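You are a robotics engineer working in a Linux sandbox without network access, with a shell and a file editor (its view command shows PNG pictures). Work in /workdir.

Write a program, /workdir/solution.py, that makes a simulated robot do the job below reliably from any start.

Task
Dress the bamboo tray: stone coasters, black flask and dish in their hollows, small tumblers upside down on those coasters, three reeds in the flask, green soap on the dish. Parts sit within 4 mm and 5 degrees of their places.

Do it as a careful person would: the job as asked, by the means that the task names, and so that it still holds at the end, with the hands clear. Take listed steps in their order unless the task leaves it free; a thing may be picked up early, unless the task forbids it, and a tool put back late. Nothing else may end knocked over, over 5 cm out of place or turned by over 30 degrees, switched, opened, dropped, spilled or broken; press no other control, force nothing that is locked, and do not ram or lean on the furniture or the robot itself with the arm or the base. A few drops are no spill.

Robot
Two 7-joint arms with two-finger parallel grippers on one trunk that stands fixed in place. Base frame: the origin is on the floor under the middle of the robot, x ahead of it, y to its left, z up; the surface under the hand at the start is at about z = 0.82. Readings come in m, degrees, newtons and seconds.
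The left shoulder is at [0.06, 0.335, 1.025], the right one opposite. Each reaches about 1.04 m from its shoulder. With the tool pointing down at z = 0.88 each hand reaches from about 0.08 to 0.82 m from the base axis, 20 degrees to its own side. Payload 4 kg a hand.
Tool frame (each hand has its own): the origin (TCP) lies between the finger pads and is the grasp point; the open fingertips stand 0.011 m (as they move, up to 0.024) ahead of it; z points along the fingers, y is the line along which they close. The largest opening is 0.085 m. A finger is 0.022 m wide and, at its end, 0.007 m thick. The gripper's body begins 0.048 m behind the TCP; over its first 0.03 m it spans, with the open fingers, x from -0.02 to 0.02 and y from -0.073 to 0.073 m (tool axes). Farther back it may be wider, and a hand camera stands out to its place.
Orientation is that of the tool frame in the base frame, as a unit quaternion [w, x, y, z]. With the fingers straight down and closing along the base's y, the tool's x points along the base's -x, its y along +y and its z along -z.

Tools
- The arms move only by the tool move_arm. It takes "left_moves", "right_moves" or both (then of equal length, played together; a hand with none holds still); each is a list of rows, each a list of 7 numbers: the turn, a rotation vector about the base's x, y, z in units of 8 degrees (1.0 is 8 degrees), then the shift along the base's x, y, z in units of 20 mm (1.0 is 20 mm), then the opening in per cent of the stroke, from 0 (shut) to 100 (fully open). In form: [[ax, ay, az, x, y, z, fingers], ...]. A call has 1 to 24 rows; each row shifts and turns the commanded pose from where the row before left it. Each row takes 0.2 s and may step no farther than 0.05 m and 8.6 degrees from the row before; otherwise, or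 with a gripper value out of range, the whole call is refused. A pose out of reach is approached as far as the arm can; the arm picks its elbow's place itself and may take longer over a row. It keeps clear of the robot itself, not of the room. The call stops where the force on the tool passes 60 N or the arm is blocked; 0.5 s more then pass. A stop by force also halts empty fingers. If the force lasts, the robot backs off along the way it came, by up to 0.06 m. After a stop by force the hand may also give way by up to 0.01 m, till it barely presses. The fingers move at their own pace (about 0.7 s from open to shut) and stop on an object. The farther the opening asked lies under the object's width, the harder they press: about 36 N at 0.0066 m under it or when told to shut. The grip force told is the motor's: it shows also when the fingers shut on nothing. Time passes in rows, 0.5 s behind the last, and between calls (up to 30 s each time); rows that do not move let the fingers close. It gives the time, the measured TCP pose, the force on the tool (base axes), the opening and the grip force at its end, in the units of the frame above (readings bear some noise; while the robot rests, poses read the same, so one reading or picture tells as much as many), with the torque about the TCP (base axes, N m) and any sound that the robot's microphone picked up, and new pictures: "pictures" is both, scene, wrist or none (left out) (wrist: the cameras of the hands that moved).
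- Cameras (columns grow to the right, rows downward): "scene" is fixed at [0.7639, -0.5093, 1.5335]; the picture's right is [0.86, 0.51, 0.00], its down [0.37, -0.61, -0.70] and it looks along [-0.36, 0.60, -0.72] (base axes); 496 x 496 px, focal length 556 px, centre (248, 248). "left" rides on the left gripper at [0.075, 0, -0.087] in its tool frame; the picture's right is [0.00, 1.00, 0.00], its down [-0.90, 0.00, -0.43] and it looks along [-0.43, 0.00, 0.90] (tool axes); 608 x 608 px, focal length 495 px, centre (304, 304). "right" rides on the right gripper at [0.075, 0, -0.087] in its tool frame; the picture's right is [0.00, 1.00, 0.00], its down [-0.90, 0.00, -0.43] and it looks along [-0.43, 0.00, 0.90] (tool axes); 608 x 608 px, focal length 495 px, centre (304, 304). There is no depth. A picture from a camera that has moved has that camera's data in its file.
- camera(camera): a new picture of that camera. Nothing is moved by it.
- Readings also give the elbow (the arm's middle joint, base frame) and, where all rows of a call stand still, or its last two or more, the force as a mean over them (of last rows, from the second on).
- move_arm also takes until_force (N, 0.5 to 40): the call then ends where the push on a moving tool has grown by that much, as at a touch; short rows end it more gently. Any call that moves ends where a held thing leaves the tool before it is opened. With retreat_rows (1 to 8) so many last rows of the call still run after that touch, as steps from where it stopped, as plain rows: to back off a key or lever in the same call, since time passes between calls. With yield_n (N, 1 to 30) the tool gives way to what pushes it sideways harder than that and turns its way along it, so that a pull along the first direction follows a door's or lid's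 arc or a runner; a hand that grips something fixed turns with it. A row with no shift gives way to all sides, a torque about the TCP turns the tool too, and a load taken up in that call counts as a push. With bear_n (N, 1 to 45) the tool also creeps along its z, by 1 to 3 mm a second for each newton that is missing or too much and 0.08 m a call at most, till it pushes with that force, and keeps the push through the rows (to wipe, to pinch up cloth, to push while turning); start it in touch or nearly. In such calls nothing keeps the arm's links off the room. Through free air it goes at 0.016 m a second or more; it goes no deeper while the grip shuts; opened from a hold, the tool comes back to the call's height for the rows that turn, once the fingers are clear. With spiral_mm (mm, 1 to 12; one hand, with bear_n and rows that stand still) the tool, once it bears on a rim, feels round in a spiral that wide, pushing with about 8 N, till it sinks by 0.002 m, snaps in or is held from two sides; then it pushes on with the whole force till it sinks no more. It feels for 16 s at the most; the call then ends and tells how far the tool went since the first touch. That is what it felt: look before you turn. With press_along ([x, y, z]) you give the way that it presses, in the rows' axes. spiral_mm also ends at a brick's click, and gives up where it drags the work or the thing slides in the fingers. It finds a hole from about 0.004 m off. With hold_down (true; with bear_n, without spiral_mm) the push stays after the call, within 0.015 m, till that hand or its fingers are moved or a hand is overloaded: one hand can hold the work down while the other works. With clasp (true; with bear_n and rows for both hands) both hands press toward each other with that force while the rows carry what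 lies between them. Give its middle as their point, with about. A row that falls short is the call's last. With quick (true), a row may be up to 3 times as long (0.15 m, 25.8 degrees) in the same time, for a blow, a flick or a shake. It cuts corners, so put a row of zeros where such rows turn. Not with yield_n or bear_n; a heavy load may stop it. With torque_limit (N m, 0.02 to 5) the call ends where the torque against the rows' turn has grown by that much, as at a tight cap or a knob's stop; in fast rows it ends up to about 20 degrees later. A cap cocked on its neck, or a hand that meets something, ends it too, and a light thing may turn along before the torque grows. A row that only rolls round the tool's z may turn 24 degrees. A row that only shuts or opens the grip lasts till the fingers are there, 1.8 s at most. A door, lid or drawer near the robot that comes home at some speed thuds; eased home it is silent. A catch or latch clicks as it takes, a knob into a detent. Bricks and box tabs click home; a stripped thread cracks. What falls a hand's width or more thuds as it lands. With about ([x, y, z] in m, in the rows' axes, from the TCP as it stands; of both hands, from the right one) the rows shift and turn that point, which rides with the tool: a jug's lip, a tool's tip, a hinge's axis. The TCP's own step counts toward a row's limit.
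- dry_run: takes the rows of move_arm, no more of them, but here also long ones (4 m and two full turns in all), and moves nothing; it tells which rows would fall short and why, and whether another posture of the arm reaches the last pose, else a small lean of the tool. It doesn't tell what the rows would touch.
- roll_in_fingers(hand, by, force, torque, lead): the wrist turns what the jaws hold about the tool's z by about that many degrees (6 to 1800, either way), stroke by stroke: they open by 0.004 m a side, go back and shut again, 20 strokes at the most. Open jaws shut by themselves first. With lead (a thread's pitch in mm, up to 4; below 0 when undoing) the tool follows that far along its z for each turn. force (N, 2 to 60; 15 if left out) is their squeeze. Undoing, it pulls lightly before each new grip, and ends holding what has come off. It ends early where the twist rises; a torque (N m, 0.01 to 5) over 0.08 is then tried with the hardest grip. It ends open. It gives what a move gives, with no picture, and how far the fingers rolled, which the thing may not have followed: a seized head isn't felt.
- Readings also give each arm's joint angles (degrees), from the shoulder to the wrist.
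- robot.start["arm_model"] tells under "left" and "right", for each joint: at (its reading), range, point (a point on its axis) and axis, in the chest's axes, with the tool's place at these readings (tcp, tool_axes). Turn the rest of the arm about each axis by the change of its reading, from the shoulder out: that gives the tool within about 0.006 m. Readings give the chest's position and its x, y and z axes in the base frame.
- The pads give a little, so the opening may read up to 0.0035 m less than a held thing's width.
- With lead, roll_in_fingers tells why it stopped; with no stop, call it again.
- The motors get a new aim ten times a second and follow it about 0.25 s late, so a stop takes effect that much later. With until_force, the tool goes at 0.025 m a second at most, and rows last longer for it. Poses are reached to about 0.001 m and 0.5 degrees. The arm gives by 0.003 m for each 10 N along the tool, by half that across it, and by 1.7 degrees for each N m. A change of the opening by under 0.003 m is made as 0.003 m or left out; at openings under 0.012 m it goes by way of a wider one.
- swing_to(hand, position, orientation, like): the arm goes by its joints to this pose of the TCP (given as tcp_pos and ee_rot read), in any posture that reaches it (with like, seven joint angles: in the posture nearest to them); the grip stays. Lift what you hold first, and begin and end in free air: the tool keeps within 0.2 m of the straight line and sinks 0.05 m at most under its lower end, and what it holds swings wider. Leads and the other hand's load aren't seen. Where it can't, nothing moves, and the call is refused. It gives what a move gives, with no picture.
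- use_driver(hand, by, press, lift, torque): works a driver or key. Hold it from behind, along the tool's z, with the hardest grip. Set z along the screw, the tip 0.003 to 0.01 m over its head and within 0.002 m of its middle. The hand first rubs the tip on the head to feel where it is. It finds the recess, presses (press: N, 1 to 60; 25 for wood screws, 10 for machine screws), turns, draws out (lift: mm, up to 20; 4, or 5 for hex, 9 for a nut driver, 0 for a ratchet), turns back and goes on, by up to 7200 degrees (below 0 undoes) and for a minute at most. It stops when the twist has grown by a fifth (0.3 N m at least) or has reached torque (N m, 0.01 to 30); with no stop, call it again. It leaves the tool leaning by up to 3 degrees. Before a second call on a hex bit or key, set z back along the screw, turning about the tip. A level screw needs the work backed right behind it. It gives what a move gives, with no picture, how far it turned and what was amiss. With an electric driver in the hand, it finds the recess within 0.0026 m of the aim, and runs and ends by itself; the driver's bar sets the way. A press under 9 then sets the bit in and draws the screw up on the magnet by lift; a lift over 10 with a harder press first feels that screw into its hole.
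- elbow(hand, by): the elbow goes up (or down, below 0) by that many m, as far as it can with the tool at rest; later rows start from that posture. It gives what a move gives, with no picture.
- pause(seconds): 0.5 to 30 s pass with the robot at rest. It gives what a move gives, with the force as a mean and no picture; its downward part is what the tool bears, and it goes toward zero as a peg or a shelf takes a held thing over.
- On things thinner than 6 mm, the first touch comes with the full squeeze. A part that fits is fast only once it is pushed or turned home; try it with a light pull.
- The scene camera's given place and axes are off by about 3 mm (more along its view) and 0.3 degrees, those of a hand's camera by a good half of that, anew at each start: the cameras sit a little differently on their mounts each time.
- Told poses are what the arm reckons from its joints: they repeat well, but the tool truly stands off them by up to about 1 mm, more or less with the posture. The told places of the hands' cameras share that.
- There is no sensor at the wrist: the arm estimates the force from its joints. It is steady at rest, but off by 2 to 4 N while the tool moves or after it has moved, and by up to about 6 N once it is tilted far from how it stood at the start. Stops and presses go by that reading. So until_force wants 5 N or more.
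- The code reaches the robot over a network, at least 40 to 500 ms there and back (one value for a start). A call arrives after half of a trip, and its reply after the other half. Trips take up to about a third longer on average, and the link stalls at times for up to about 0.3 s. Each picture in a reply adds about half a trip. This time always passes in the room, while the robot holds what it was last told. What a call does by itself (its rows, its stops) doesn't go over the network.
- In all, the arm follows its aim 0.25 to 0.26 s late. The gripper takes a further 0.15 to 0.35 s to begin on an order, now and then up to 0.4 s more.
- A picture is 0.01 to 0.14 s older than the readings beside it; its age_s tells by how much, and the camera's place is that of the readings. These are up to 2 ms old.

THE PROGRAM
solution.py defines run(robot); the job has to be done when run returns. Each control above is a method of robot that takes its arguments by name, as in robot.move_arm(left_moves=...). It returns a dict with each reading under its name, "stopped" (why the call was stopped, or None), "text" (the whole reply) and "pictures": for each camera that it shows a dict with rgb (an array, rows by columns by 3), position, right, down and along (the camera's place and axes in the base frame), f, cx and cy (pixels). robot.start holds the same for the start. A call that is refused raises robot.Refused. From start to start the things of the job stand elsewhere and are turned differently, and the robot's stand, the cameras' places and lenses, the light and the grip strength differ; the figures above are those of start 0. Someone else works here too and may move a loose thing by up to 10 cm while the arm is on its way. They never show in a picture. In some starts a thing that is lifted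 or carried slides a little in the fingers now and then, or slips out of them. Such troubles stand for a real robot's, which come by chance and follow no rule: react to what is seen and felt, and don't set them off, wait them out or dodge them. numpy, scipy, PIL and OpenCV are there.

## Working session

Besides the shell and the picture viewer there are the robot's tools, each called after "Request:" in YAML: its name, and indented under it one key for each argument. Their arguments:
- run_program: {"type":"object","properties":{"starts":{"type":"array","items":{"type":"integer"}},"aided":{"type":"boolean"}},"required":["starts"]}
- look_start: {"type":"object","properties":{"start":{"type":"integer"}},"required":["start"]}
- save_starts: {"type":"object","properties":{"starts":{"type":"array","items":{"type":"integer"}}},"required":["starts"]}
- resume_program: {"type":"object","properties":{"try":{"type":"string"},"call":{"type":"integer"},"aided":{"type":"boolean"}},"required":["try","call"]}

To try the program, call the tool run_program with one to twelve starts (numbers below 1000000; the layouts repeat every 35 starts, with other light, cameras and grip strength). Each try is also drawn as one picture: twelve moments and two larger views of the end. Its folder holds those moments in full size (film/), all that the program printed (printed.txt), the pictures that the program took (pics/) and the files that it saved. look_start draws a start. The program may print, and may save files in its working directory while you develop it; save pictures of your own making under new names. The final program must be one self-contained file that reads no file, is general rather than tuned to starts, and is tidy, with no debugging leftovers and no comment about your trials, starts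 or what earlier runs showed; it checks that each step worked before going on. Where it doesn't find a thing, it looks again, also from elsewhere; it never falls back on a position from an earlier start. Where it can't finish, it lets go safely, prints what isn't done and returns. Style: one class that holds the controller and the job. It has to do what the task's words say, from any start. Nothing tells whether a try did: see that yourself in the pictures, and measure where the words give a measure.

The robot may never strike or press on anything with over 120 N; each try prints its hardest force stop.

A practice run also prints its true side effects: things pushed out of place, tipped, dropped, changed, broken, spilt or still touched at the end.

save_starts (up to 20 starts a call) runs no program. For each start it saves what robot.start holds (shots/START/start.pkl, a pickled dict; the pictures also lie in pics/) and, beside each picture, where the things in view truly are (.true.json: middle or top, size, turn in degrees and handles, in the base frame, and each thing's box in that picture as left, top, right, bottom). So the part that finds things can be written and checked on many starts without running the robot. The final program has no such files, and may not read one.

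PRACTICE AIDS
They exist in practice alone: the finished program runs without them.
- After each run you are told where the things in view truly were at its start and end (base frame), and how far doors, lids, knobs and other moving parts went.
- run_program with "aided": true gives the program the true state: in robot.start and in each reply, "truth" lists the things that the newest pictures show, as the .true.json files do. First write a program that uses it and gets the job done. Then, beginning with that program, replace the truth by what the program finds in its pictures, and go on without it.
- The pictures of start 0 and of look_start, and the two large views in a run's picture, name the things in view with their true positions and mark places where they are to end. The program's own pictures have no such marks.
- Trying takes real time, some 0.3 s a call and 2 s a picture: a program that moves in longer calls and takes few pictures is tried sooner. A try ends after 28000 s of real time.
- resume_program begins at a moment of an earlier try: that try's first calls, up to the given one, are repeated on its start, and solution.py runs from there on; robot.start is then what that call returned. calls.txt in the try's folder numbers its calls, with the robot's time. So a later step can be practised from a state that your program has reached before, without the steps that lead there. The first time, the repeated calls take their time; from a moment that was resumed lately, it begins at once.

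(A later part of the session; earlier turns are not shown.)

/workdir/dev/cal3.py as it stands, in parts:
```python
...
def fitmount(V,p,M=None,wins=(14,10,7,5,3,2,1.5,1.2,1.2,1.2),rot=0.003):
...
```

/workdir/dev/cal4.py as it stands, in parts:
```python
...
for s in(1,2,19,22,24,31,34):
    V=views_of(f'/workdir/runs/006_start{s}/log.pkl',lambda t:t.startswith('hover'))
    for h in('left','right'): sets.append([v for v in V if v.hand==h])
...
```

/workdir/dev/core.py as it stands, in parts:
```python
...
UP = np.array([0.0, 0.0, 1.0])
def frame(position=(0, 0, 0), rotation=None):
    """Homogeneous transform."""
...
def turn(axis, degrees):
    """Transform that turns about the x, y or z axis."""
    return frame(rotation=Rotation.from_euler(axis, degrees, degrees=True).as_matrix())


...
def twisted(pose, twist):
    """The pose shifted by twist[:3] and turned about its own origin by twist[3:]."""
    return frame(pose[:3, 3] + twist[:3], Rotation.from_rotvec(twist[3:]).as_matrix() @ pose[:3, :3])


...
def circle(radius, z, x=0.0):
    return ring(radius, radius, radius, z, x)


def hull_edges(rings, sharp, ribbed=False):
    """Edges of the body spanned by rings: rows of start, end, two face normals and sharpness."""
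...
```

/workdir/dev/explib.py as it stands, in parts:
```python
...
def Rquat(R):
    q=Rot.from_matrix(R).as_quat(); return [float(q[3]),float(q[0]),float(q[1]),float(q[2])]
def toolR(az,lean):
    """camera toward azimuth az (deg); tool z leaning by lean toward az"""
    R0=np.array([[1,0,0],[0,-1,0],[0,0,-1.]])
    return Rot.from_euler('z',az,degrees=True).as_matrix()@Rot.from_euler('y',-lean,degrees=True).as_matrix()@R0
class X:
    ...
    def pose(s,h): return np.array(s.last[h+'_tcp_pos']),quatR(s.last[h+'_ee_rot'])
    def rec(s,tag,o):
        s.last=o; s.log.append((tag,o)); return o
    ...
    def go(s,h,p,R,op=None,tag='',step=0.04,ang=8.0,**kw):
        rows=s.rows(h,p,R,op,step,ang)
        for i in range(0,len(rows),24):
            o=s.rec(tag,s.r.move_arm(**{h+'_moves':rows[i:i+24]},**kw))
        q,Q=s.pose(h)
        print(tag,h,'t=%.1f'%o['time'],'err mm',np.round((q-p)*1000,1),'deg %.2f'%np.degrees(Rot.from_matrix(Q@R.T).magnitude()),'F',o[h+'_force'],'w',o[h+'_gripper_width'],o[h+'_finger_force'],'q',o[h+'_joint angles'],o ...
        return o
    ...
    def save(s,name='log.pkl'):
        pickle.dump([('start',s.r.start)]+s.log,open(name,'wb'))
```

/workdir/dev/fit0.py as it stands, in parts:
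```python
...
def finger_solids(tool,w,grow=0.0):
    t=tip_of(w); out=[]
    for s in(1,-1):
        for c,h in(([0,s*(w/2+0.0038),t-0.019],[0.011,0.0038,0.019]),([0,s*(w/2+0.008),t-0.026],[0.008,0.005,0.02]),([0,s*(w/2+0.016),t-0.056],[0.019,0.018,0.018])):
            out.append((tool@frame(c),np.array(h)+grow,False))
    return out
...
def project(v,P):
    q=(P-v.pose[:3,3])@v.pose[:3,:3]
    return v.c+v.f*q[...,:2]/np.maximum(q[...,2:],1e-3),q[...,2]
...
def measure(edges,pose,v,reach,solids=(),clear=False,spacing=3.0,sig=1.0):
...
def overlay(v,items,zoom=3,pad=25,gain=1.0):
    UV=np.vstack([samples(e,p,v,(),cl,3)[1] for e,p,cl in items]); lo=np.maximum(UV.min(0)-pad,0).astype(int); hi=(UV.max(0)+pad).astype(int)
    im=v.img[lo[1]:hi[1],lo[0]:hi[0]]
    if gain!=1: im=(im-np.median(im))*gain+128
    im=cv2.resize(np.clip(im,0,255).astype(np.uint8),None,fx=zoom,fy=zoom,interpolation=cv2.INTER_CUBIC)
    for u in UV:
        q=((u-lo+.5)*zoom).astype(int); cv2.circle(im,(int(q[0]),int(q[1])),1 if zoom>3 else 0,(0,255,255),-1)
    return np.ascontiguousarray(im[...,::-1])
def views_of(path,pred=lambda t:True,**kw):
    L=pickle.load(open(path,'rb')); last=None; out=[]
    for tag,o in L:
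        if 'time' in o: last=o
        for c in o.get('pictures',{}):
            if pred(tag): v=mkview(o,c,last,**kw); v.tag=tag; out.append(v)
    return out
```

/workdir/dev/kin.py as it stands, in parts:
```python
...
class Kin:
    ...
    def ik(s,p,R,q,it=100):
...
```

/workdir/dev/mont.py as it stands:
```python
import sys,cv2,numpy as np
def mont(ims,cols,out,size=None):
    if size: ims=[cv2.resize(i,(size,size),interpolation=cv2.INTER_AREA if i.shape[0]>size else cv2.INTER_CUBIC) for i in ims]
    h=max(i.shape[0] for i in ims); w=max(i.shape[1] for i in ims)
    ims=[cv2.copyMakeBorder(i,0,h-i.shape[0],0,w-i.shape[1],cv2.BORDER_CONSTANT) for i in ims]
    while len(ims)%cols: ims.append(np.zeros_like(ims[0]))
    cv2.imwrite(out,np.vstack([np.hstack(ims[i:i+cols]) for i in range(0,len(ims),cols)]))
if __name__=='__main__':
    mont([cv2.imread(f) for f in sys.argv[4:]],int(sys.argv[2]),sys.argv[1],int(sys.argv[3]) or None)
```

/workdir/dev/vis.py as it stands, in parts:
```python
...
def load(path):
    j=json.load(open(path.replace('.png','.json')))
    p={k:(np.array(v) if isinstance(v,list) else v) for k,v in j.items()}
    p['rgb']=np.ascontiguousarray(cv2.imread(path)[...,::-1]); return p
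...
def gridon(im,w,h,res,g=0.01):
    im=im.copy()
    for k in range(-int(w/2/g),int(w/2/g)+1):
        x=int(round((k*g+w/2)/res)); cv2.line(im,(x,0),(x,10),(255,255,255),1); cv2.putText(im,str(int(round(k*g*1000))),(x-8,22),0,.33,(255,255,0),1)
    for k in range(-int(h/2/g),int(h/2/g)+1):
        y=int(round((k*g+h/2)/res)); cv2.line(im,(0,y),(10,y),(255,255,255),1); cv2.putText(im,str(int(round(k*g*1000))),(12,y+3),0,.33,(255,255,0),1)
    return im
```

```bash
cd /workdir && cat > dev/e4.py <<'E'
def run(robot):
    import builtins
    say=print; builtins.print=lambda *a,**k:None
    x=X(robot); K={h:Kin(robot.start,h) for h in('left','right')}
    def swing(h,p,R,seed,tag=''):
        q,e=K[h].ik(np.array(p),R,np.radians(seed))
        o=x.rec('swing',robot.swing_to(hand=h,position=list(map(float,p)),orientation=Rquat(R),like=[float(a) for a in np.degrees(q)]))
    def look(h,p,R,tag):
        x.go(h,p,R); x.rec(tag,robot.move_arm(**{h+'_moves':[[0,0,0,0,0,0,100]]*2},pictures='wrist')); say(tag,x.last[h+'_tcp_pos'],x.last[h+'_joint angles'])
    x.go('right',[0.4,-0.4,1.15],x.pose('right')[1])
    x.go('left',[0.5,0.15,1.0],toolR(150,-40))
    look('left',[0.52,0.06,0.88],toolR(150,-50),'side')
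    look('left',[0.53,0.02,0.90],toolR(160,-40),'side')
    x.go('left',[0.5,0.1,1.0],toolR(160,-40))
    look('left',[0.55,0.13,0.93],toolR(160,-25),'side')
    x.go('left',[0.4,0.4,1.15],toolR(160,0))
    x.go('right',[0.5,-0.25,1.0],toolR(190,-40))
    look('right',[0.52,-0.22,0.88],toolR(190,-50),'side')
    look('right',[0.54,-0.11,0.90],toolR(200,-45),'side')
    look('right',[0.6,-0.19,0.95],toolR(200,-35),'side')
    x.save(); builtins.print=say
E
cat dev/explib.py dev/kin.py dev/e4.py > solution.py
```

```text
(no output)
```

Request:
run_program:
  starts: [1]

```text
start 1: the program ran to its end; ended at 36 s after 17 calls; force stops 0; side effects: none; picture: runs/007_start1/film.png
truly, at the start (base frame, m): bamboo tray middle [0.774, -0.041, 0.827], turned -91.0 degrees; stone coaster middle [0.673, 0.105, 0.825], turned -90.0 degrees; small tumbler middle [0.595, 0.1, 0.859], turned 97.0 degrees; stone coaster middle [0.636, 0.011, 0.825], turned -83.0 degrees; small tumbler middle [0.61, 0.189, 0.859], turned -88.0 degrees; scent flask middle [0.66, -0.091, 0.855], turned -75.0 degrees; thick reed middle [0.666, -0.161, 0.911], turned -85.0 degrees; thick reed middle [0.669, -0.192, 0.911], turned -85.0 degrees; thick reed middle [0.671, -0.224, 0.911], turned -85.0 degrees; small dish middle [0.584, -0.171, 0.827], turned -99.0 degrees; soap cake middle [0.574, -0.274, 0.828], turned 158.0 degrees; reed stand middle [0.671, -0.194, 0.837], turned -85.0 degrees
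truly, at the end (base frame, m): bamboo tray middle [0.774, -0.041, 0.827], turned -91.0 degrees; stone coaster middle [0.673, 0.105, 0.825], turned -90.0 degrees; small tumbler middle [0.595, 0.1, 0.859], turned 97.0 degrees; stone coaster middle [0.636, 0.011, 0.825], turned -83.0 degrees; small tumbler middle [0.61, 0.189, 0.859], turned -88.0 degrees; scent flask middle [0.66, -0.091, 0.855], turned -75.0 degrees; thick reed middle [0.666, -0.161, 0.911], turned -85.0 degrees; thick reed middle [0.669, -0.192, 0.911], turned -85.0 degrees; thick reed middle [0.671, -0.224, 0.911], turned -85.0 degrees; small dish middle [0.584, -0.171, 0.827], turned -99.0 degrees; soap cake middle [0.574, -0.274, 0.828], turned 158.0 degrees; reed stand middle [0.671, -0.194, 0.837], turned -85.0 degrees; paper coaster middle [0.915, -0.202, 0.82], turned -111.0 degrees; paper coaster middle [0.905, -0.078, 0.82], turned -103.0 degrees; top supply drawer middle [0.714, -0.41, 0.643], slid to 0.0 (shut 0.0, open 0.36); spent reed middle [0.95, 0.048, 0.917], turned -90.0 degrees
truly, parts that move: top supply drawer slides from 0 (shut) to 360 (open) mm: 0 at the start, 0 to 0 on the way, 0 at the end
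side [0.5202, 0.0608, 0.8796] [-10.4, 50.4, -60.7, 133.1, 140.2, 53.4, 58.3]
side [0.5302, 0.0197, 0.9001] [4.5, 39.9, -52.9, 117.0, 103.8, 43.4, 71.5]
side [0.5495, 0.1287, 0.9292] [-19.2, 38.9, -65.4, 107.0, 64.4, 44.7, 123.2]
side [0.5204, -0.2208, 0.8797] [-21.4, 43.3, -54.0, 143.7, 143.4, 58.2, 41.5]
side [0.5395, -0.1108, 0.8993] [-10.0, 37.2, -52.5, 129.1, 126.6, 39.4, 57.5]
side [0.5999, -0.1893, 0.9507] [-25.7, 31.6, -54.1, 110.5, 64.8, 25.2, 129.5]
```

```bash
cd /workdir/runs/007_start1/pics && python3 /workdir/dev/mont.py /tmp/a.png 3 0 $(ls *.png | grep -v ^000)
```

```text
(no output)
```

View /tmp/a.png

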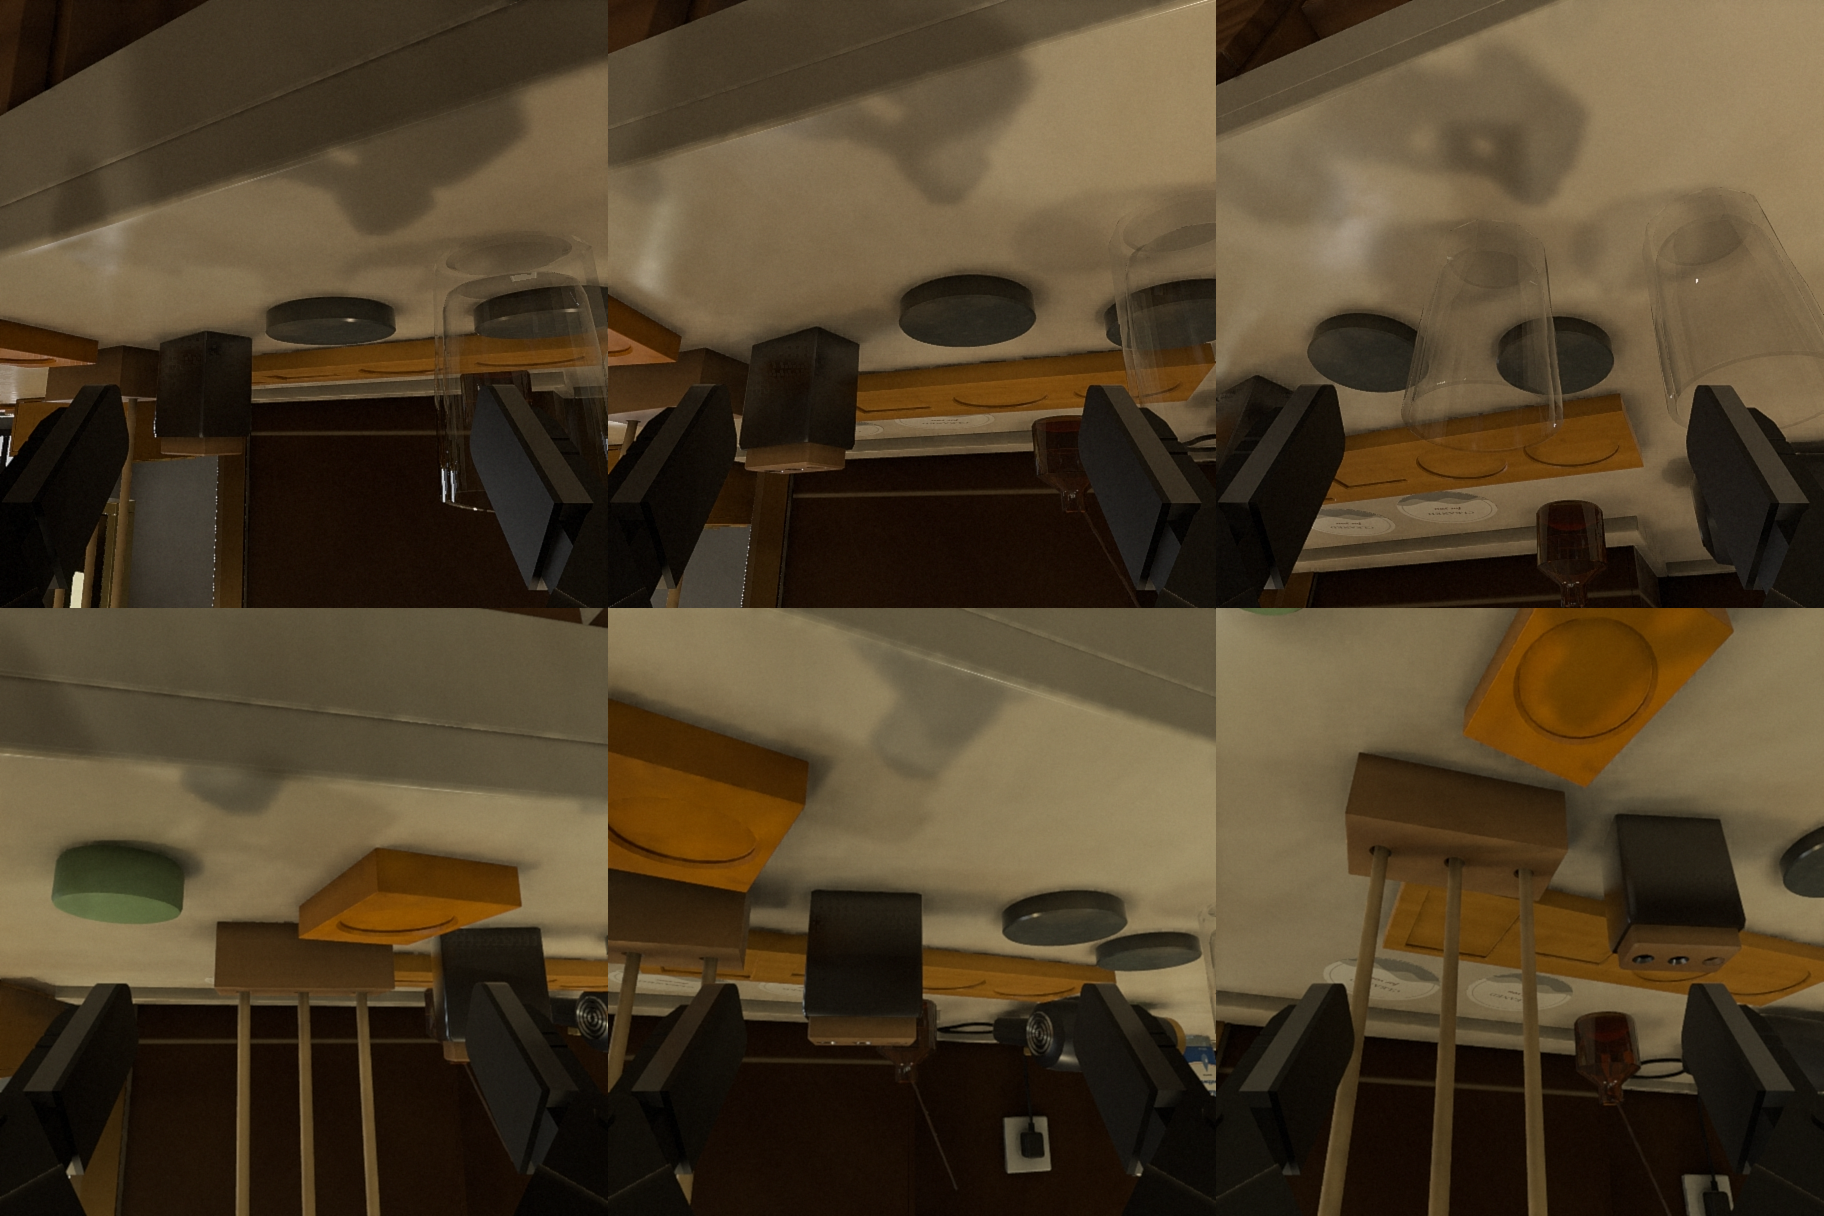

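```bash
cd /workdir/dev && cat >> fit0.py <<'E'
PADG=np.array([.011,.00147,.00655,.0375,.005,.0006,0.00005,.011])
def calibrated(path,pred=lambda t:True):
    from cal3 import fitmount
    V=views_of(path); out=[]
    for h in('left','right'):
        W=[v for v in V if v.hand==h]
        C=[v for v in W if v.width>0.085 and v.tag!='survey'][:5]
        M=fitmount(C,PADG,rot=0.0001)[0]
        for v in W: v.pose=v.tool@M; v.blockers=finger_solids(v.tool,v.width,.001)
        out+=[v for v in W if pred(v.tag)]
    return out
def planeview(v,c,ex,ey,w,h,res,gain=1.):
    from vis import gridon
    a=(np.arange(int(w/res))+.5)*res-w/2; b=(np.arange(int(h/res))+.5)*res-h/2
    X=np.array(c)+a[None,:,None]*np.array(ex)+b[:,None,None]*np.array(ey)
    uv=project(v,X)[0].astype(np.float32); im=cv2.remap(v.img,uv[...,0],uv[...,1],cv2.INTER_CUBIC)
    return gridon(np.clip(255*(np.clip(im*gain,0,255)/255)**.8,0,255).astype(np.uint8),w,h,res)[...,::-1]
E
cat > t1.py <<'E'
from fit0 import *
from mont import mont
V=calibrated('/workdir/runs/007_start1/log.pkl',lambda t:t=='side')
def side(v,c,gain=2,n=None):
    d=np.array(c)-v.pose[:3,3]; d[2]=0; d/=np.linalg.norm(d)
    if n is not None: d=np.array(n)
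    return planeview(v,c,[d[1],-d[0],0],[0,0,-1],.09,.11,.00016,gain)
a=np.radians(15); n=np.array([np.cos(a),np.sin(a),0])
mont([side(V[0],[.595,.1,.86],2.2),side(V[2],[.595,.1,.86],1.7),side(V[4],np.array([.66,-.091,.86])-n*.018,2.5,n)],3,'/tmp/a.png')
E
python3 t1.py
```

```text
(no output)
```

View /tmp/a.png

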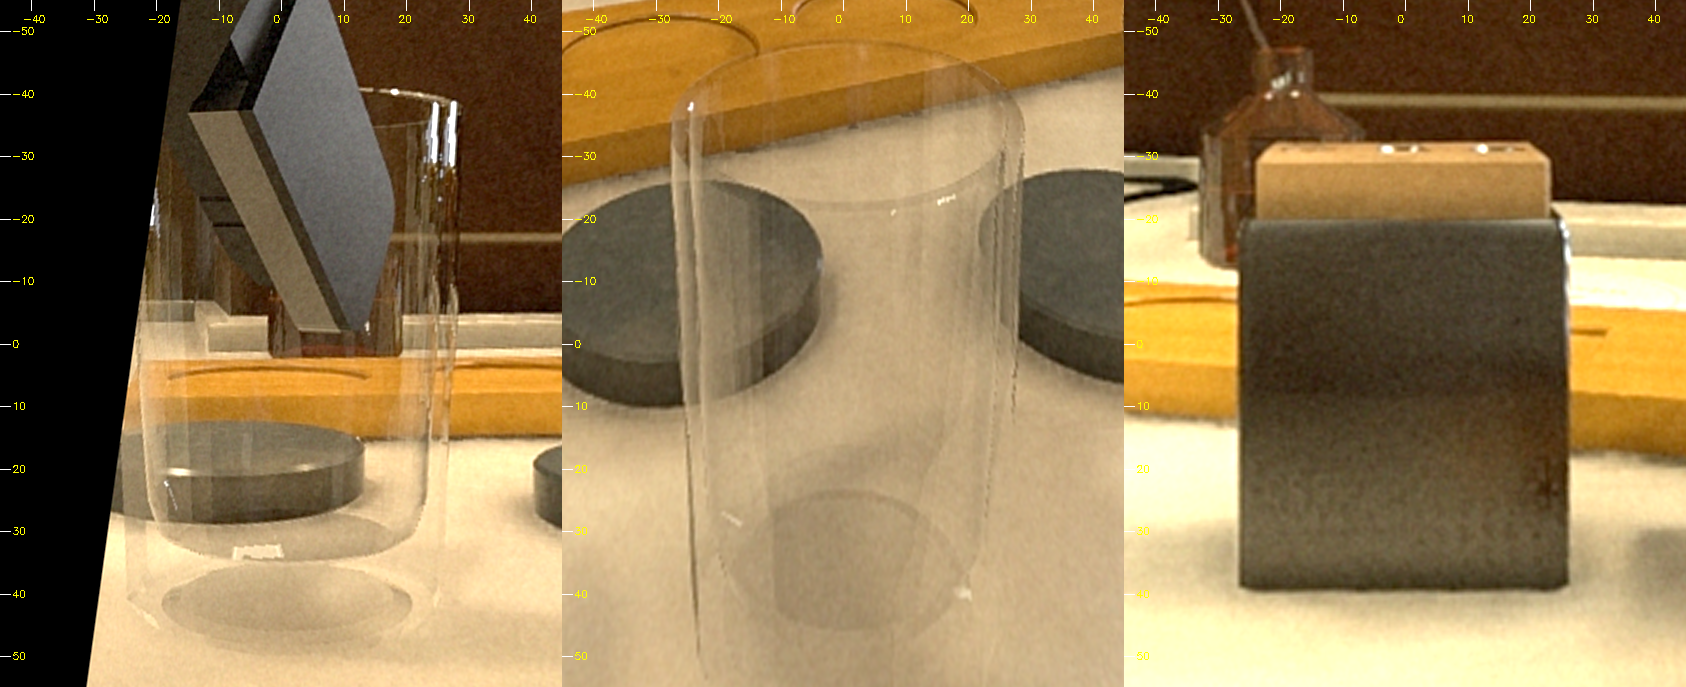

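```bash
cd /workdir/dev && cat >> fit0.py <<'E'
def truth_of(s):
    T={}
    for c in('scene','left','right'):
        for t in json.load(open(f'/workdir/shots/{s%35}/pics/000_{c}.true.json'))['things']:
            if 'size' in t: T.setdefault(t['name'],{})[tuple(t['centre'])]=t
    return {k:list(v.values()) for k,v in T.items()}
def tpose(t): return frame([t['centre'][0],t['centre'][1],t['foot_top_z'][0]])@turn('z',t['yaw'])
E
cat > t2.py <<'E'
from fit0 import *
from mont import mont
ALL={s:calibrated(f'/workdir/runs/006_start{s}/log.pkl',lambda t:t!='start') for s in(1,2,19,22,24,31,34)}
pickle.dump(ALL,open('/tmp/all.pkl','wb'))
G=hull_edges([circle(.0255,0),circle(.028,.078)],[0,1])
rs=np.arange(.014,.031,.0003); zs=np.arange(-.002,.085,.001)
acc=np.zeros((len(zs),len(rs),4)); n=0; crops=[]
for s,V in ALL.items():
    for t in truth_of(s)['small tumbler']:
        for v in V:
            T=tpose(t); uv,z=project(v,T[:3,3]+[0,0,.04])
            if not(60<uv[0]<548 and 60<uv[1]<370): continue
            m=measure(G,T,v,5,clear=True,sig=.8); r=m.g**2/(m.g**2+9)
            g=np.array([[a,b] for a in np.arange(-2,2.1,.2) for b in np.arange(-2,2.1,.2)])/1000
            idx=np.clip(np.round((g@m.J[:,:2].T-m.d[0])*2).astype(int),0,len(m.d)-1)
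            sc=r[np.arange(len(r)),idx].mean(1); T=twisted(T,np.r_[g[sc.argmax()],0,0,0,0]); n+=1
            if n%9==0 and len(crops)<8: crops.append(cv2.resize(overlay(v,[(G[:1]*0+G[60:61],T,True),(G[48:96:6],T,True),(G[96::1],T,True)],4,22,3),(440,440)))
            lum=v.img.mean(2); gx=ndimage.gaussian_filter(lum,.8,order=(0,1)); gy=ndimage.gaussian_filter(lum,.8,order=(1,0))
            a=np.linspace(0,2*np.pi,90,endpoint=False); e=np.c_[np.cos(a),np.sin(a),0*a]
            P=T[:3,3]+rs[None,:,None,None]*e+zs[:,None,None,None]*UP
            uv=project(v,P)[0]; tn=np.roll(uv,-1,2)-np.roll(uv,1,2); tn/=np.linalg.norm(tn,axis=-1,keepdims=True)
            rm=lambda I,uv:ndimage.map_coordinates(I,[uv[...,1],uv[...,0]],order=1)
            d=(-rm(gx,uv)*tn[...,1]+rm(gy,uv)*tn[...,0])/v.noise*1.7; d=d/np.sqrt(d*d+9)
            acc[...,0]+=(d*d).mean(2); acc[...,1]+=d.mean(2)
            # side silhouettes
            w=T[:3,3]-v.pose[:3,3]; w[2]=0; D=np.linalg.norm(w); w/=D; sd=np.cross(w,UP)
            if D>.09:
              for sg in(1,-1):
                P=T[:3,3]+rs[None,:,None]*(sg*sd*.97-w*.027/D)/np.hypot(.97,.027/D)+zs[:,None,None]*UP
                uv=project(v,P)[0]; tn=np.gradient(uv,axis=0); tn/=np.linalg.norm(tn,axis=-1,keepdims=True)
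                d=sg*(-rm(gx,uv)*tn[...,1]+rm(gy,uv)*tn[...,0])/v.noise*1.7; d=d/np.sqrt(d*d+9)
                acc[...,2]+=d*d; acc[...,3]+=d
print(n); acc/=n
ims=[]
for k in range(4):
    a=acc[::-1,:,k]; print(a.min(),a.max()); a=(a-a.min())/(a.max()-a.min())
    im=cv2.applyColorMap(cv2.resize((a*255).astype(np.uint8),None,fx=7,fy=6,interpolation=cv2.INTER_NEAREST),cv2.COLORMAP_JET)
    for r in range(14,31,2): cv2.putText(im,str(r),(int((r-14)/.3*7),12),0,.4,(255,255,255))
    for z in range(0,85,10): cv2.putText(im,str(z),(0,int((84.5-z)*6)+4),0,.4,(255,255,255))
    ims.append(im)
mont(ims+crops,4,'/tmp/a.png')
E
python3 t2.py
```

```text
49
0.1944491064278571 0.7355309352370201
-0.2593977886524818 0.5818680450024466
0.17692283522670102 1.0771621419141777
-1.0095591903716867 1.0708557957621345
```

View /tmp/a.png

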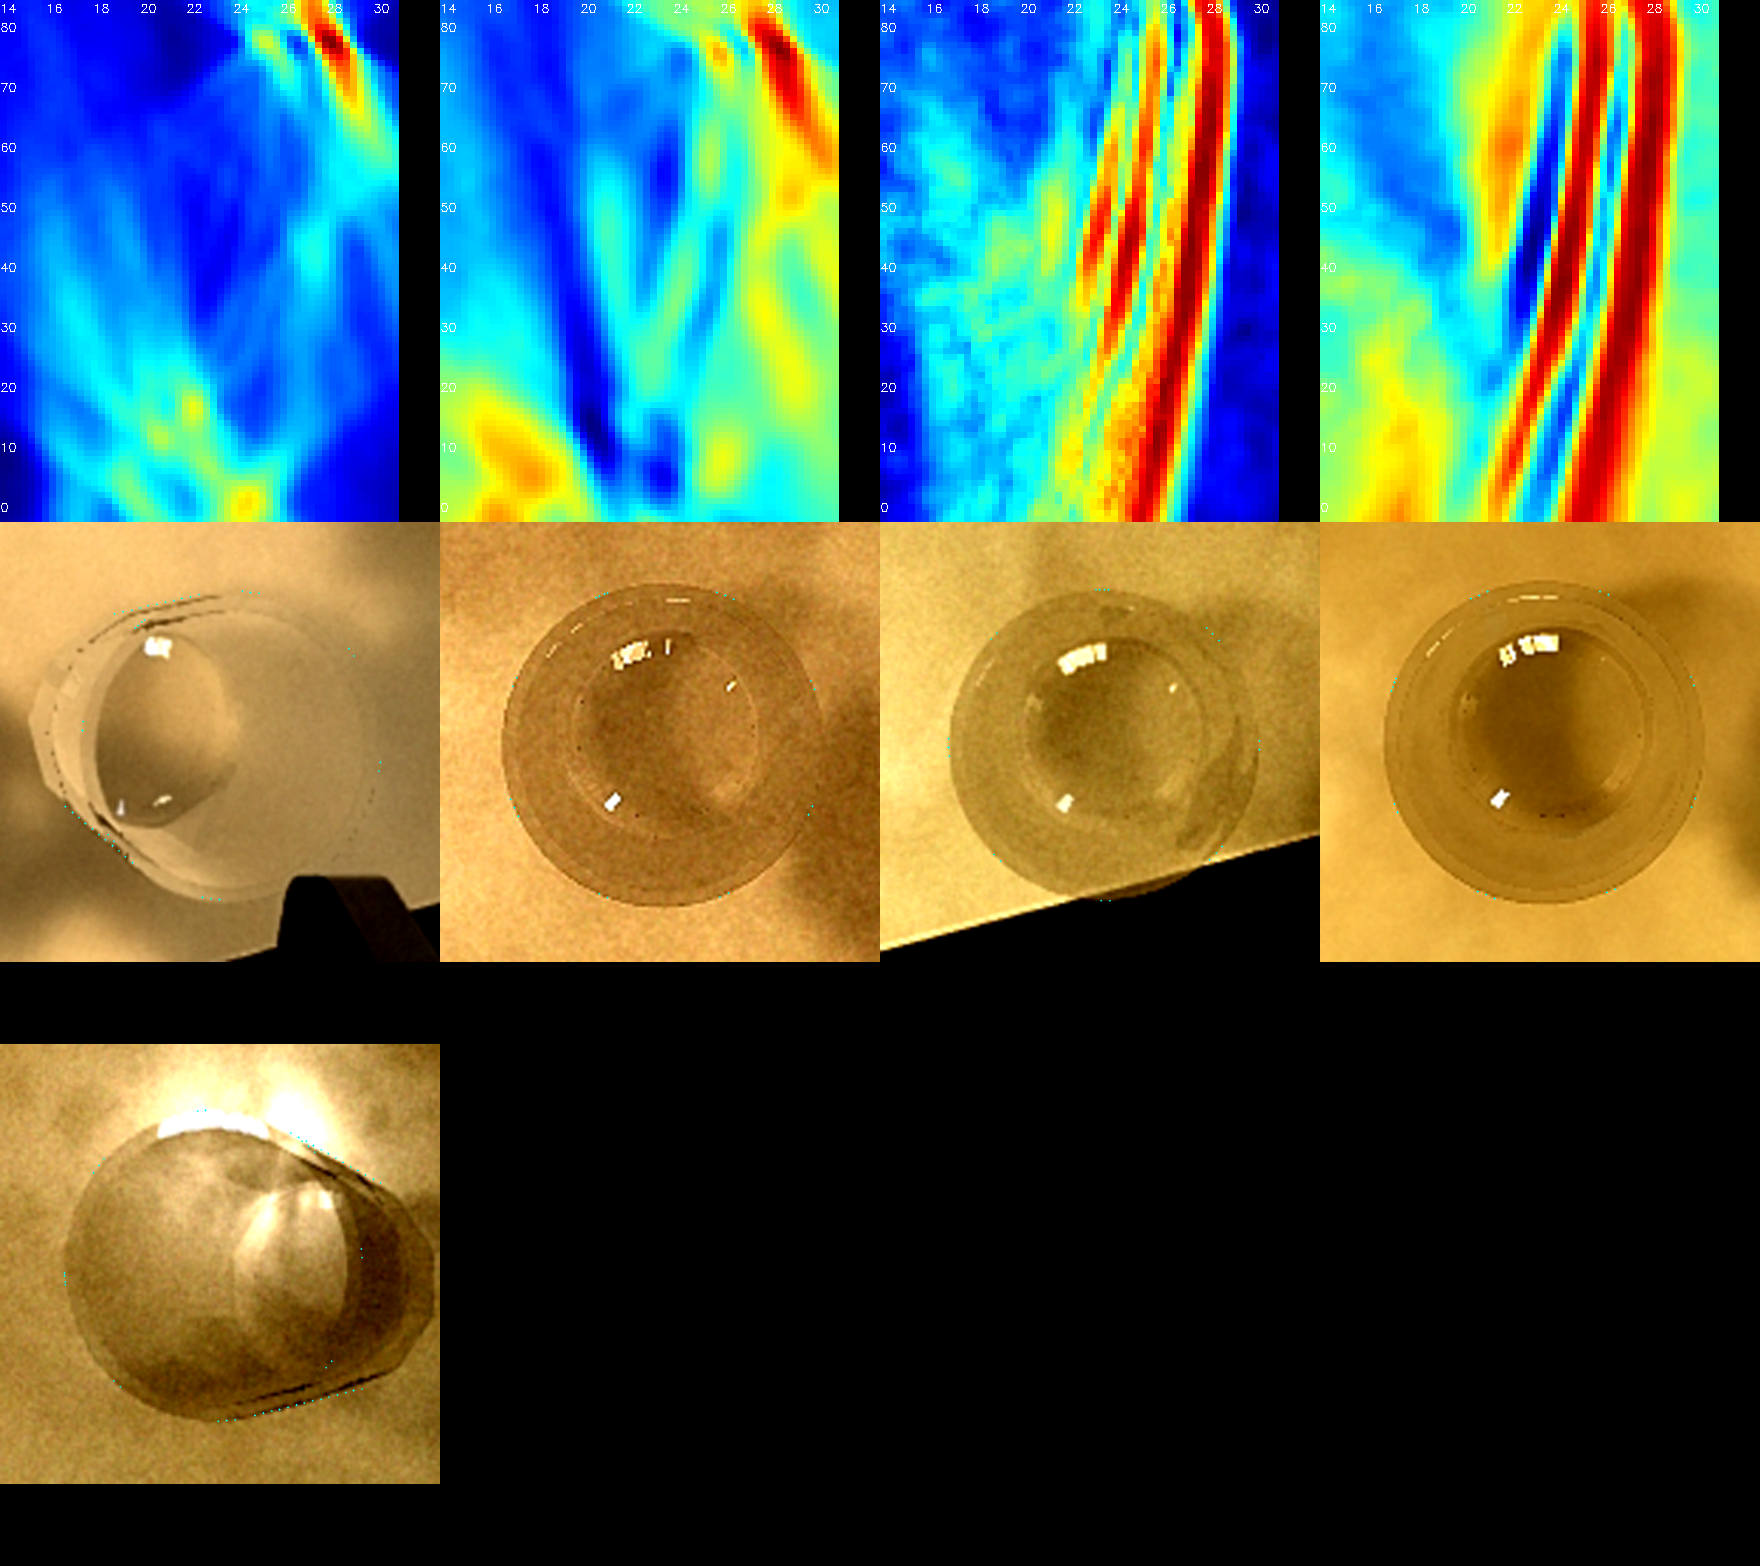

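```bash
cd /workdir && cat > dev/e5.py <<'E'
def run(robot):
    import builtins
    np.set_printoptions(precision=2,suppress=True,linewidth=200)
    say=print; builtins.print=lambda *a,**k:None
    x=X(robot); K={h:Kin(robot.start,h) for h in('left','right')}
    h='left'
    def swing(h,p,R,seed,tag=''):
        q,e=K[h].ik(np.array(p),R,np.radians(seed))
        o=x.rec('swing',robot.swing_to(hand=h,position=list(map(float,p)),orientation=Rquat(R),like=[float(a) for a in np.degrees(q)]))
    C=[np.array([0.5,0.2,1.05]),toolR(0,10)]
    swing(h,C[0],C[1],[20,3,0,93,10,61,-25])
    def mv(d,n=1,op=100,tag='',still=0,**kw):
        C[0]=C[0]+np.array(d)/1000
        o=x.rec(tag,robot.move_arm(left_moves=[[0,0,0,d[0]/20/n,d[1]/20/n,d[2]/20/n,op]]*n+[[0,0,0,0,0,0,op]]*still,**kw))
        p,R=x.pose(h)
        say(tag,d,'e',(p-C[0])*1000,np.degrees(Rot.from_matrix(R@C[1].T).as_rotvec()),'z',p[2],'F',o['left_force'],o['left_gripper_width'],o['left_finger_force'],o['stopped'] or '')
        return o
    mv([0,0,0]); mv([0,0,0]); mv([40,0,0]); mv([0,0,0]); mv([0,0,0],4); mv([.5,0,0]); mv([.5,0,0]); mv([-.5,0,0]); mv([-.5,0,0]); mv([0,1,0]); mv([0,-1,0]); mv([0,-100,0],3); mv([0,0,0],3)
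    # coaster at 0.515,0.134
    mv([-28,34,-150],4,op=92,still=2)
    o=mv([0,0,-70],24,op=92,until_force=6,tag='touch'); say(o['text'][:200].replace('\n','|'))
    mv([0,0,0],2,op=92); mv([0,0,5],1,op=92)
    mv([0,0,0],4,op=66,tag='grip'); mv([0,0,30],3,op=66,tag='lift',pictures='wrist')
    mv([0,0,-24],3,op=66); mv([0,0,-12],12,op=66,until_force=6,tag='touch'); mv([0,0,0],3,op=66); mv([0,0,0],3,op=85); mv([0,0,100],3,op=85)
    x.save(); builtins.print=say
E
cat dev/explib.py dev/kin.py dev/e5.py > solution.py
```

```text
(no output)
```

Request:
run_program:
  starts: [0]

```text
start 0: the program ran to its end; ended at 43 s after 25 calls; force stops 0; side effects: none; picture: runs/008_start0/film.png
truly, at the start (base frame, m): bamboo tray middle [0.633, 0.066, 0.827], turned -91.0 degrees; stone coaster middle [0.436, 0.251, 0.825], turned -154.0 degrees; small tumbler middle [0.558, 0.298, 0.859], turned 80.0 degrees; stone coaster middle [0.515, 0.134, 0.825], turned -101.0 degrees; small tumbler middle [0.394, 0.046, 0.859], turned 103.0 degrees; scent flask middle [0.503, 0.023, 0.855], turned -69.0 degrees; thick reed middle [0.518, -0.083, 0.911], turned -95.0 degrees; thick reed middle [0.515, -0.115, 0.911], turned -95.0 degrees; thick reed middle [0.512, -0.147, 0.911], turned -95.0 degrees; small dish middle [0.422, -0.083, 0.827], turned -81.0 degrees; soap cake middle [0.499, -0.259, 0.828], turned 176.0 degrees; reed stand middle [0.517, -0.117, 0.837], turned -95.0 degrees; hair dryer middle [0.786, 0.345, 0.857], turned -90.0 degrees; paper coaster middle [0.755, 0.022, 0.82], turned -103.0 degrees; reed diffuser middle [0.8, 0.135, 0.862], turned -90.0 degrees; drinking glass middle [0.583, -0.492, 0.864], turned -83.0 degrees
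truly, at the end (base frame, m): bamboo tray middle [0.633, 0.066, 0.827], turned -91.0 degrees; stone coaster middle [0.436, 0.251, 0.825], turned -154.0 degrees; small tumbler middle [0.558, 0.298, 0.859], turned 80.0 degrees; stone coaster middle [0.515, 0.134, 0.825], turned -101.0 degrees; small tumbler middle [0.394, 0.046, 0.859], turned 103.0 degrees; scent flask middle [0.503, 0.023, 0.855], turned -69.0 degrees; thick reed middle [0.518, -0.083, 0.911], turned -95.0 degrees; thick reed middle [0.515, -0.115, 0.911], turned -95.0 degrees; thick reed middle [0.512, -0.147, 0.911], turned -95.0 degrees; small dish middle [0.422, -0.083, 0.827], turned -81.0 degrees; soap cake middle [0.499, -0.259, 0.828], turned 176.0 degrees; reed stand middle [0.517, -0.117, 0.837], turned -95.0 degrees; paper coaster middle [0.755, 0.022, 0.82], turned -103.0 degrees; reed diffuser middle [0.8, 0.135, 0.862], turned -90.0 degrees; hair dryer middle [0.786, 0.345, 0.857], turned -90.0 degrees; paper coaster middle [0.765, -0.102, 0.82], turned -111.0 degrees
truly, parts that move: hair dryer switch slides from 0 (shut) to 16 (open) mm: -0 at the start, -0 to -0 on the way, -0 at the end
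0.1, -1.7, -1.3] 0.0853 0.1 
 [0, 0, 0] e [-0.3  0.  -0.1] [ 0.03  0.02 -0.34] z 1.0499 F [-0.4, -1.2, -0.8] 0.0853 0.0 
 [0, 0, 0] e [-0.3 -0.1 -0.1] [ 0.03  0.02 -0.34] z 1.0499 F [-0.6, -1.3, -0.8] 0.0853 0.1 
 [0.5, 0, 0] e [-0.8 -0.1 -0.1] [ 0.03  0.02 -0.34] z 1.0499 F [-0.3, -1.2, -0.9] 0.0853 0.0 
 [0.5, 0, 0] e [ 0.3 -0.1 -0.3] [ 0.03  0.02 -0.34] z 1.0497 F [-0.5, -1.7, -1.1] 0.0853 0.1 
 [-0.5, 0, 0] e [ 0.7 -0.1 -0.1] [ 0.03  0.02 -0.34] z 1.0499 F [-0.6, -1.9, -1.2] 0.0853 0.0 
 [-0.5, 0, 0] e [-0.2  0.2  0.1] [ 0.03  0.02 -0.34] z 1.0501 F [-0.8, -1.3, -0.6] 0.0853 0.1 
 [0, 1, 0] e [ 0.5  0.6 -0.3] [ 0.03  0.02 -0.34] z 1.0497 F [-0.6, -0.7, 0.6] 0.0853 0.1 
 [0, -1, 0] e [-0.2  0.   0.1] [ 0.03  0.02 -0.34] z 1.0501 F [-0.2, -0.5, -0.4] 0.0853 0.0 
 [0, -100, 0] e [-0.1 -0.5  0. ] [0.11 0.02 0.01] z 1.05 F [0.2, 0.2, 1.5] 0.0853 0.1 
 [0, 0, 0] e [-0.1  0.   0.1] [-0.1   0.02 -0.12] z 1.0501 F [0.5, 0.1, 2.3] 0.0853 0.0 
 [-28, 34, -150] e [-0.6 -0.3 -0.2] [-0.11  0.02 -0.01] z 0.8998 F [-0.3, 0.9, -0.9] 0.0784 0.1 
touch [0, 0, -70] e [-0.2  0.2  5.7] [0.   0.02 0.  ] z 0.8357 F [-0.3, -0.2, 0.4] 0.0784 0.1 stopped in row 24 (left hand): the force on the tool changed by as much as was asked; the commanded pose now lies on the row's line, as far along as the tool got
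time: 29.0|left_tcp_pos: [0.5118, 0.1342, 0.8357]|left_ee_rot: [0.0, 0.996, 0.0, 0.087]|left_force: [-0.3, -0.2, 0.4]|left_moment: [0.01, 0.12, 0.02]|left_gripper_width: 0.0784|left_finger_force: 0.1|
 [0, 0, 0] e [0.  0.1 5.7] [0.   0.02 0.  ] z 0.8357 F [-0.2, -0.1, 0.3] 0.0784 0.4 
 [0, 0, 5] e [-0.5  0.1  5.4] [-0.11  0.02 -0.01] z 0.8404 F [-1.0, -0.5, 0.6] 0.0784 0.0 
grip [0, 0, 0] e [-0.3  0.   5.6] [-0.11  0.02 -0.01] z 0.8406 F [-0.9, -1.0, -0.6] 0.0629 27.5 
lift [0, 0, 30] e [-0.6  0.   6. ] [-0.11  0.02 -0.01] z 0.871 F [-0.9, -0.8, -0.5] 0.0629 28.4 
 [0, 0, -24] e [-0.1 -0.1  5.2] [-0.11  0.02 -0.01] z 0.8462 F [-0.5, -0.2, -0.2] 0.0629 28.5 
touch [0, 0, -12] e [ 0.   0.2 11.7] [-0.11  0.02 -0.01] z 0.8407 F [-0.6, 0.0, 0.9] 0.0629 27.9 stopped in row 10 (left hand): the force on the tool changed by as much as was asked; the commanded pose now lies on the row's line, as far along as the tool got
 [0, 0, 0] e [ 0.   0.2 11.7] [-0.11  0.02 -0.01] z 0.8407 F [-1.0, 0.1, 0.6] 0.0629 28.3 
 [0, 0, 0] e [ 0.   0.2 11.7] [-0.11  0.02 -0.01] z 0.8407 F [-0.5, -0.2, 0.6] 0.072 0.1 
 [0, 0, 100] e [-0.2  0.  12. ] [-0.11  0.02 -0.01] z 0.941 F [0.1, 1.6, -0.2] 0.072 0.0
```

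```bash
cd /workdir/runs/008_start0 && head -14 printed.txt; ls pics
```

```text
 [0, 0, 0] e [-0.1 -0.2  0.1] [ 0.03  0.02 -0.34] z 1.0501 F [-0.5, 0.3, 0.4] 0.0853 0.0 
 [0, 0, 0] e [-0.1 -0.3  0. ] [ 0.03  0.02 -0.34] z 1.05 F [-0.7, 0.2, 0.4] 0.0853 0.0 
 [40, 0, 0] e [0.2 0.  0.4] [ 0.03  0.13 -0.34] z 1.0504 F [0.1, -1.7, -1.3] 0.0853 0.1 
 [0, 0, 0] e [-0.3  0.  -0.1] [ 0.03  0.02 -0.34] z 1.0499 F [-0.4, -1.2, -0.8] 0.0853 0.0 
 [0, 0, 0] e [-0.3 -0.1 -0.1] [ 0.03  0.02 -0.34] z 1.0499 F [-0.6, -1.3, -0.8] 0.0853 0.1 
 [0.5, 0, 0] e [-0.8 -0.1 -0.1] [ 0.03  0.02 -0.34] z 1.0499 F [-0.3, -1.2, -0.9] 0.0853 0.0 
 [0.5, 0, 0] e [ 0.3 -0.1 -0.3] [ 0.03  0.02 -0.34] z 1.0497 F [-0.5, -1.7, -1.1] 0.0853 0.1 
 [-0.5, 0, 0] e [ 0.7 -0.1 -0.1] [ 0.03  0.02 -0.34] z 1.0499 F [-0.6, -1.9, -1.2] 0.0853 0.0 
 [-0.5, 0, 0] e [-0.2  0.2  0.1] [ 0.03  0.02 -0.34] z 1.0501 F [-0.8, -1.3, -0.6] 0.0853 0.1 
 [0, 1, 0] e [ 0.5  0.6 -0.3] [ 0.03  0.02 -0.34] z 1.0497 F [-0.6, -0.7, 0.6] 0.0853 0.1 
 [0, -1, 0] e [-0.2  0.   0.1] [ 0.03  0.02 -0.34] z 1.0501 F [-0.2, -0.5, -0.4] 0.0853 0.0 
 [0, -100, 0] e [-0.1 -0.5  0. ] [0.11 0.02 0.01] z 1.05 F [0.2, 0.2, 1.5] 0.0853 0.1 
 [0, 0, 0] e [-0.1  0.   0.1] [-0.1   0.02 -0.12] z 1.0501 F [0.5, 0.1, 2.3] 0.0853 0.0 
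 [-28, 34, -150] e [-0.6 -0.3 -0.2] [-0.11  0.02 -0.01] z 0.8998 F [-0.3, 0.9, -0.9] 0.0784 0.1 
000_left.json
000_left.png
000_right.json
000_right.png
000_scene.json
000_scene.png
024_left.json
024_left.png
```

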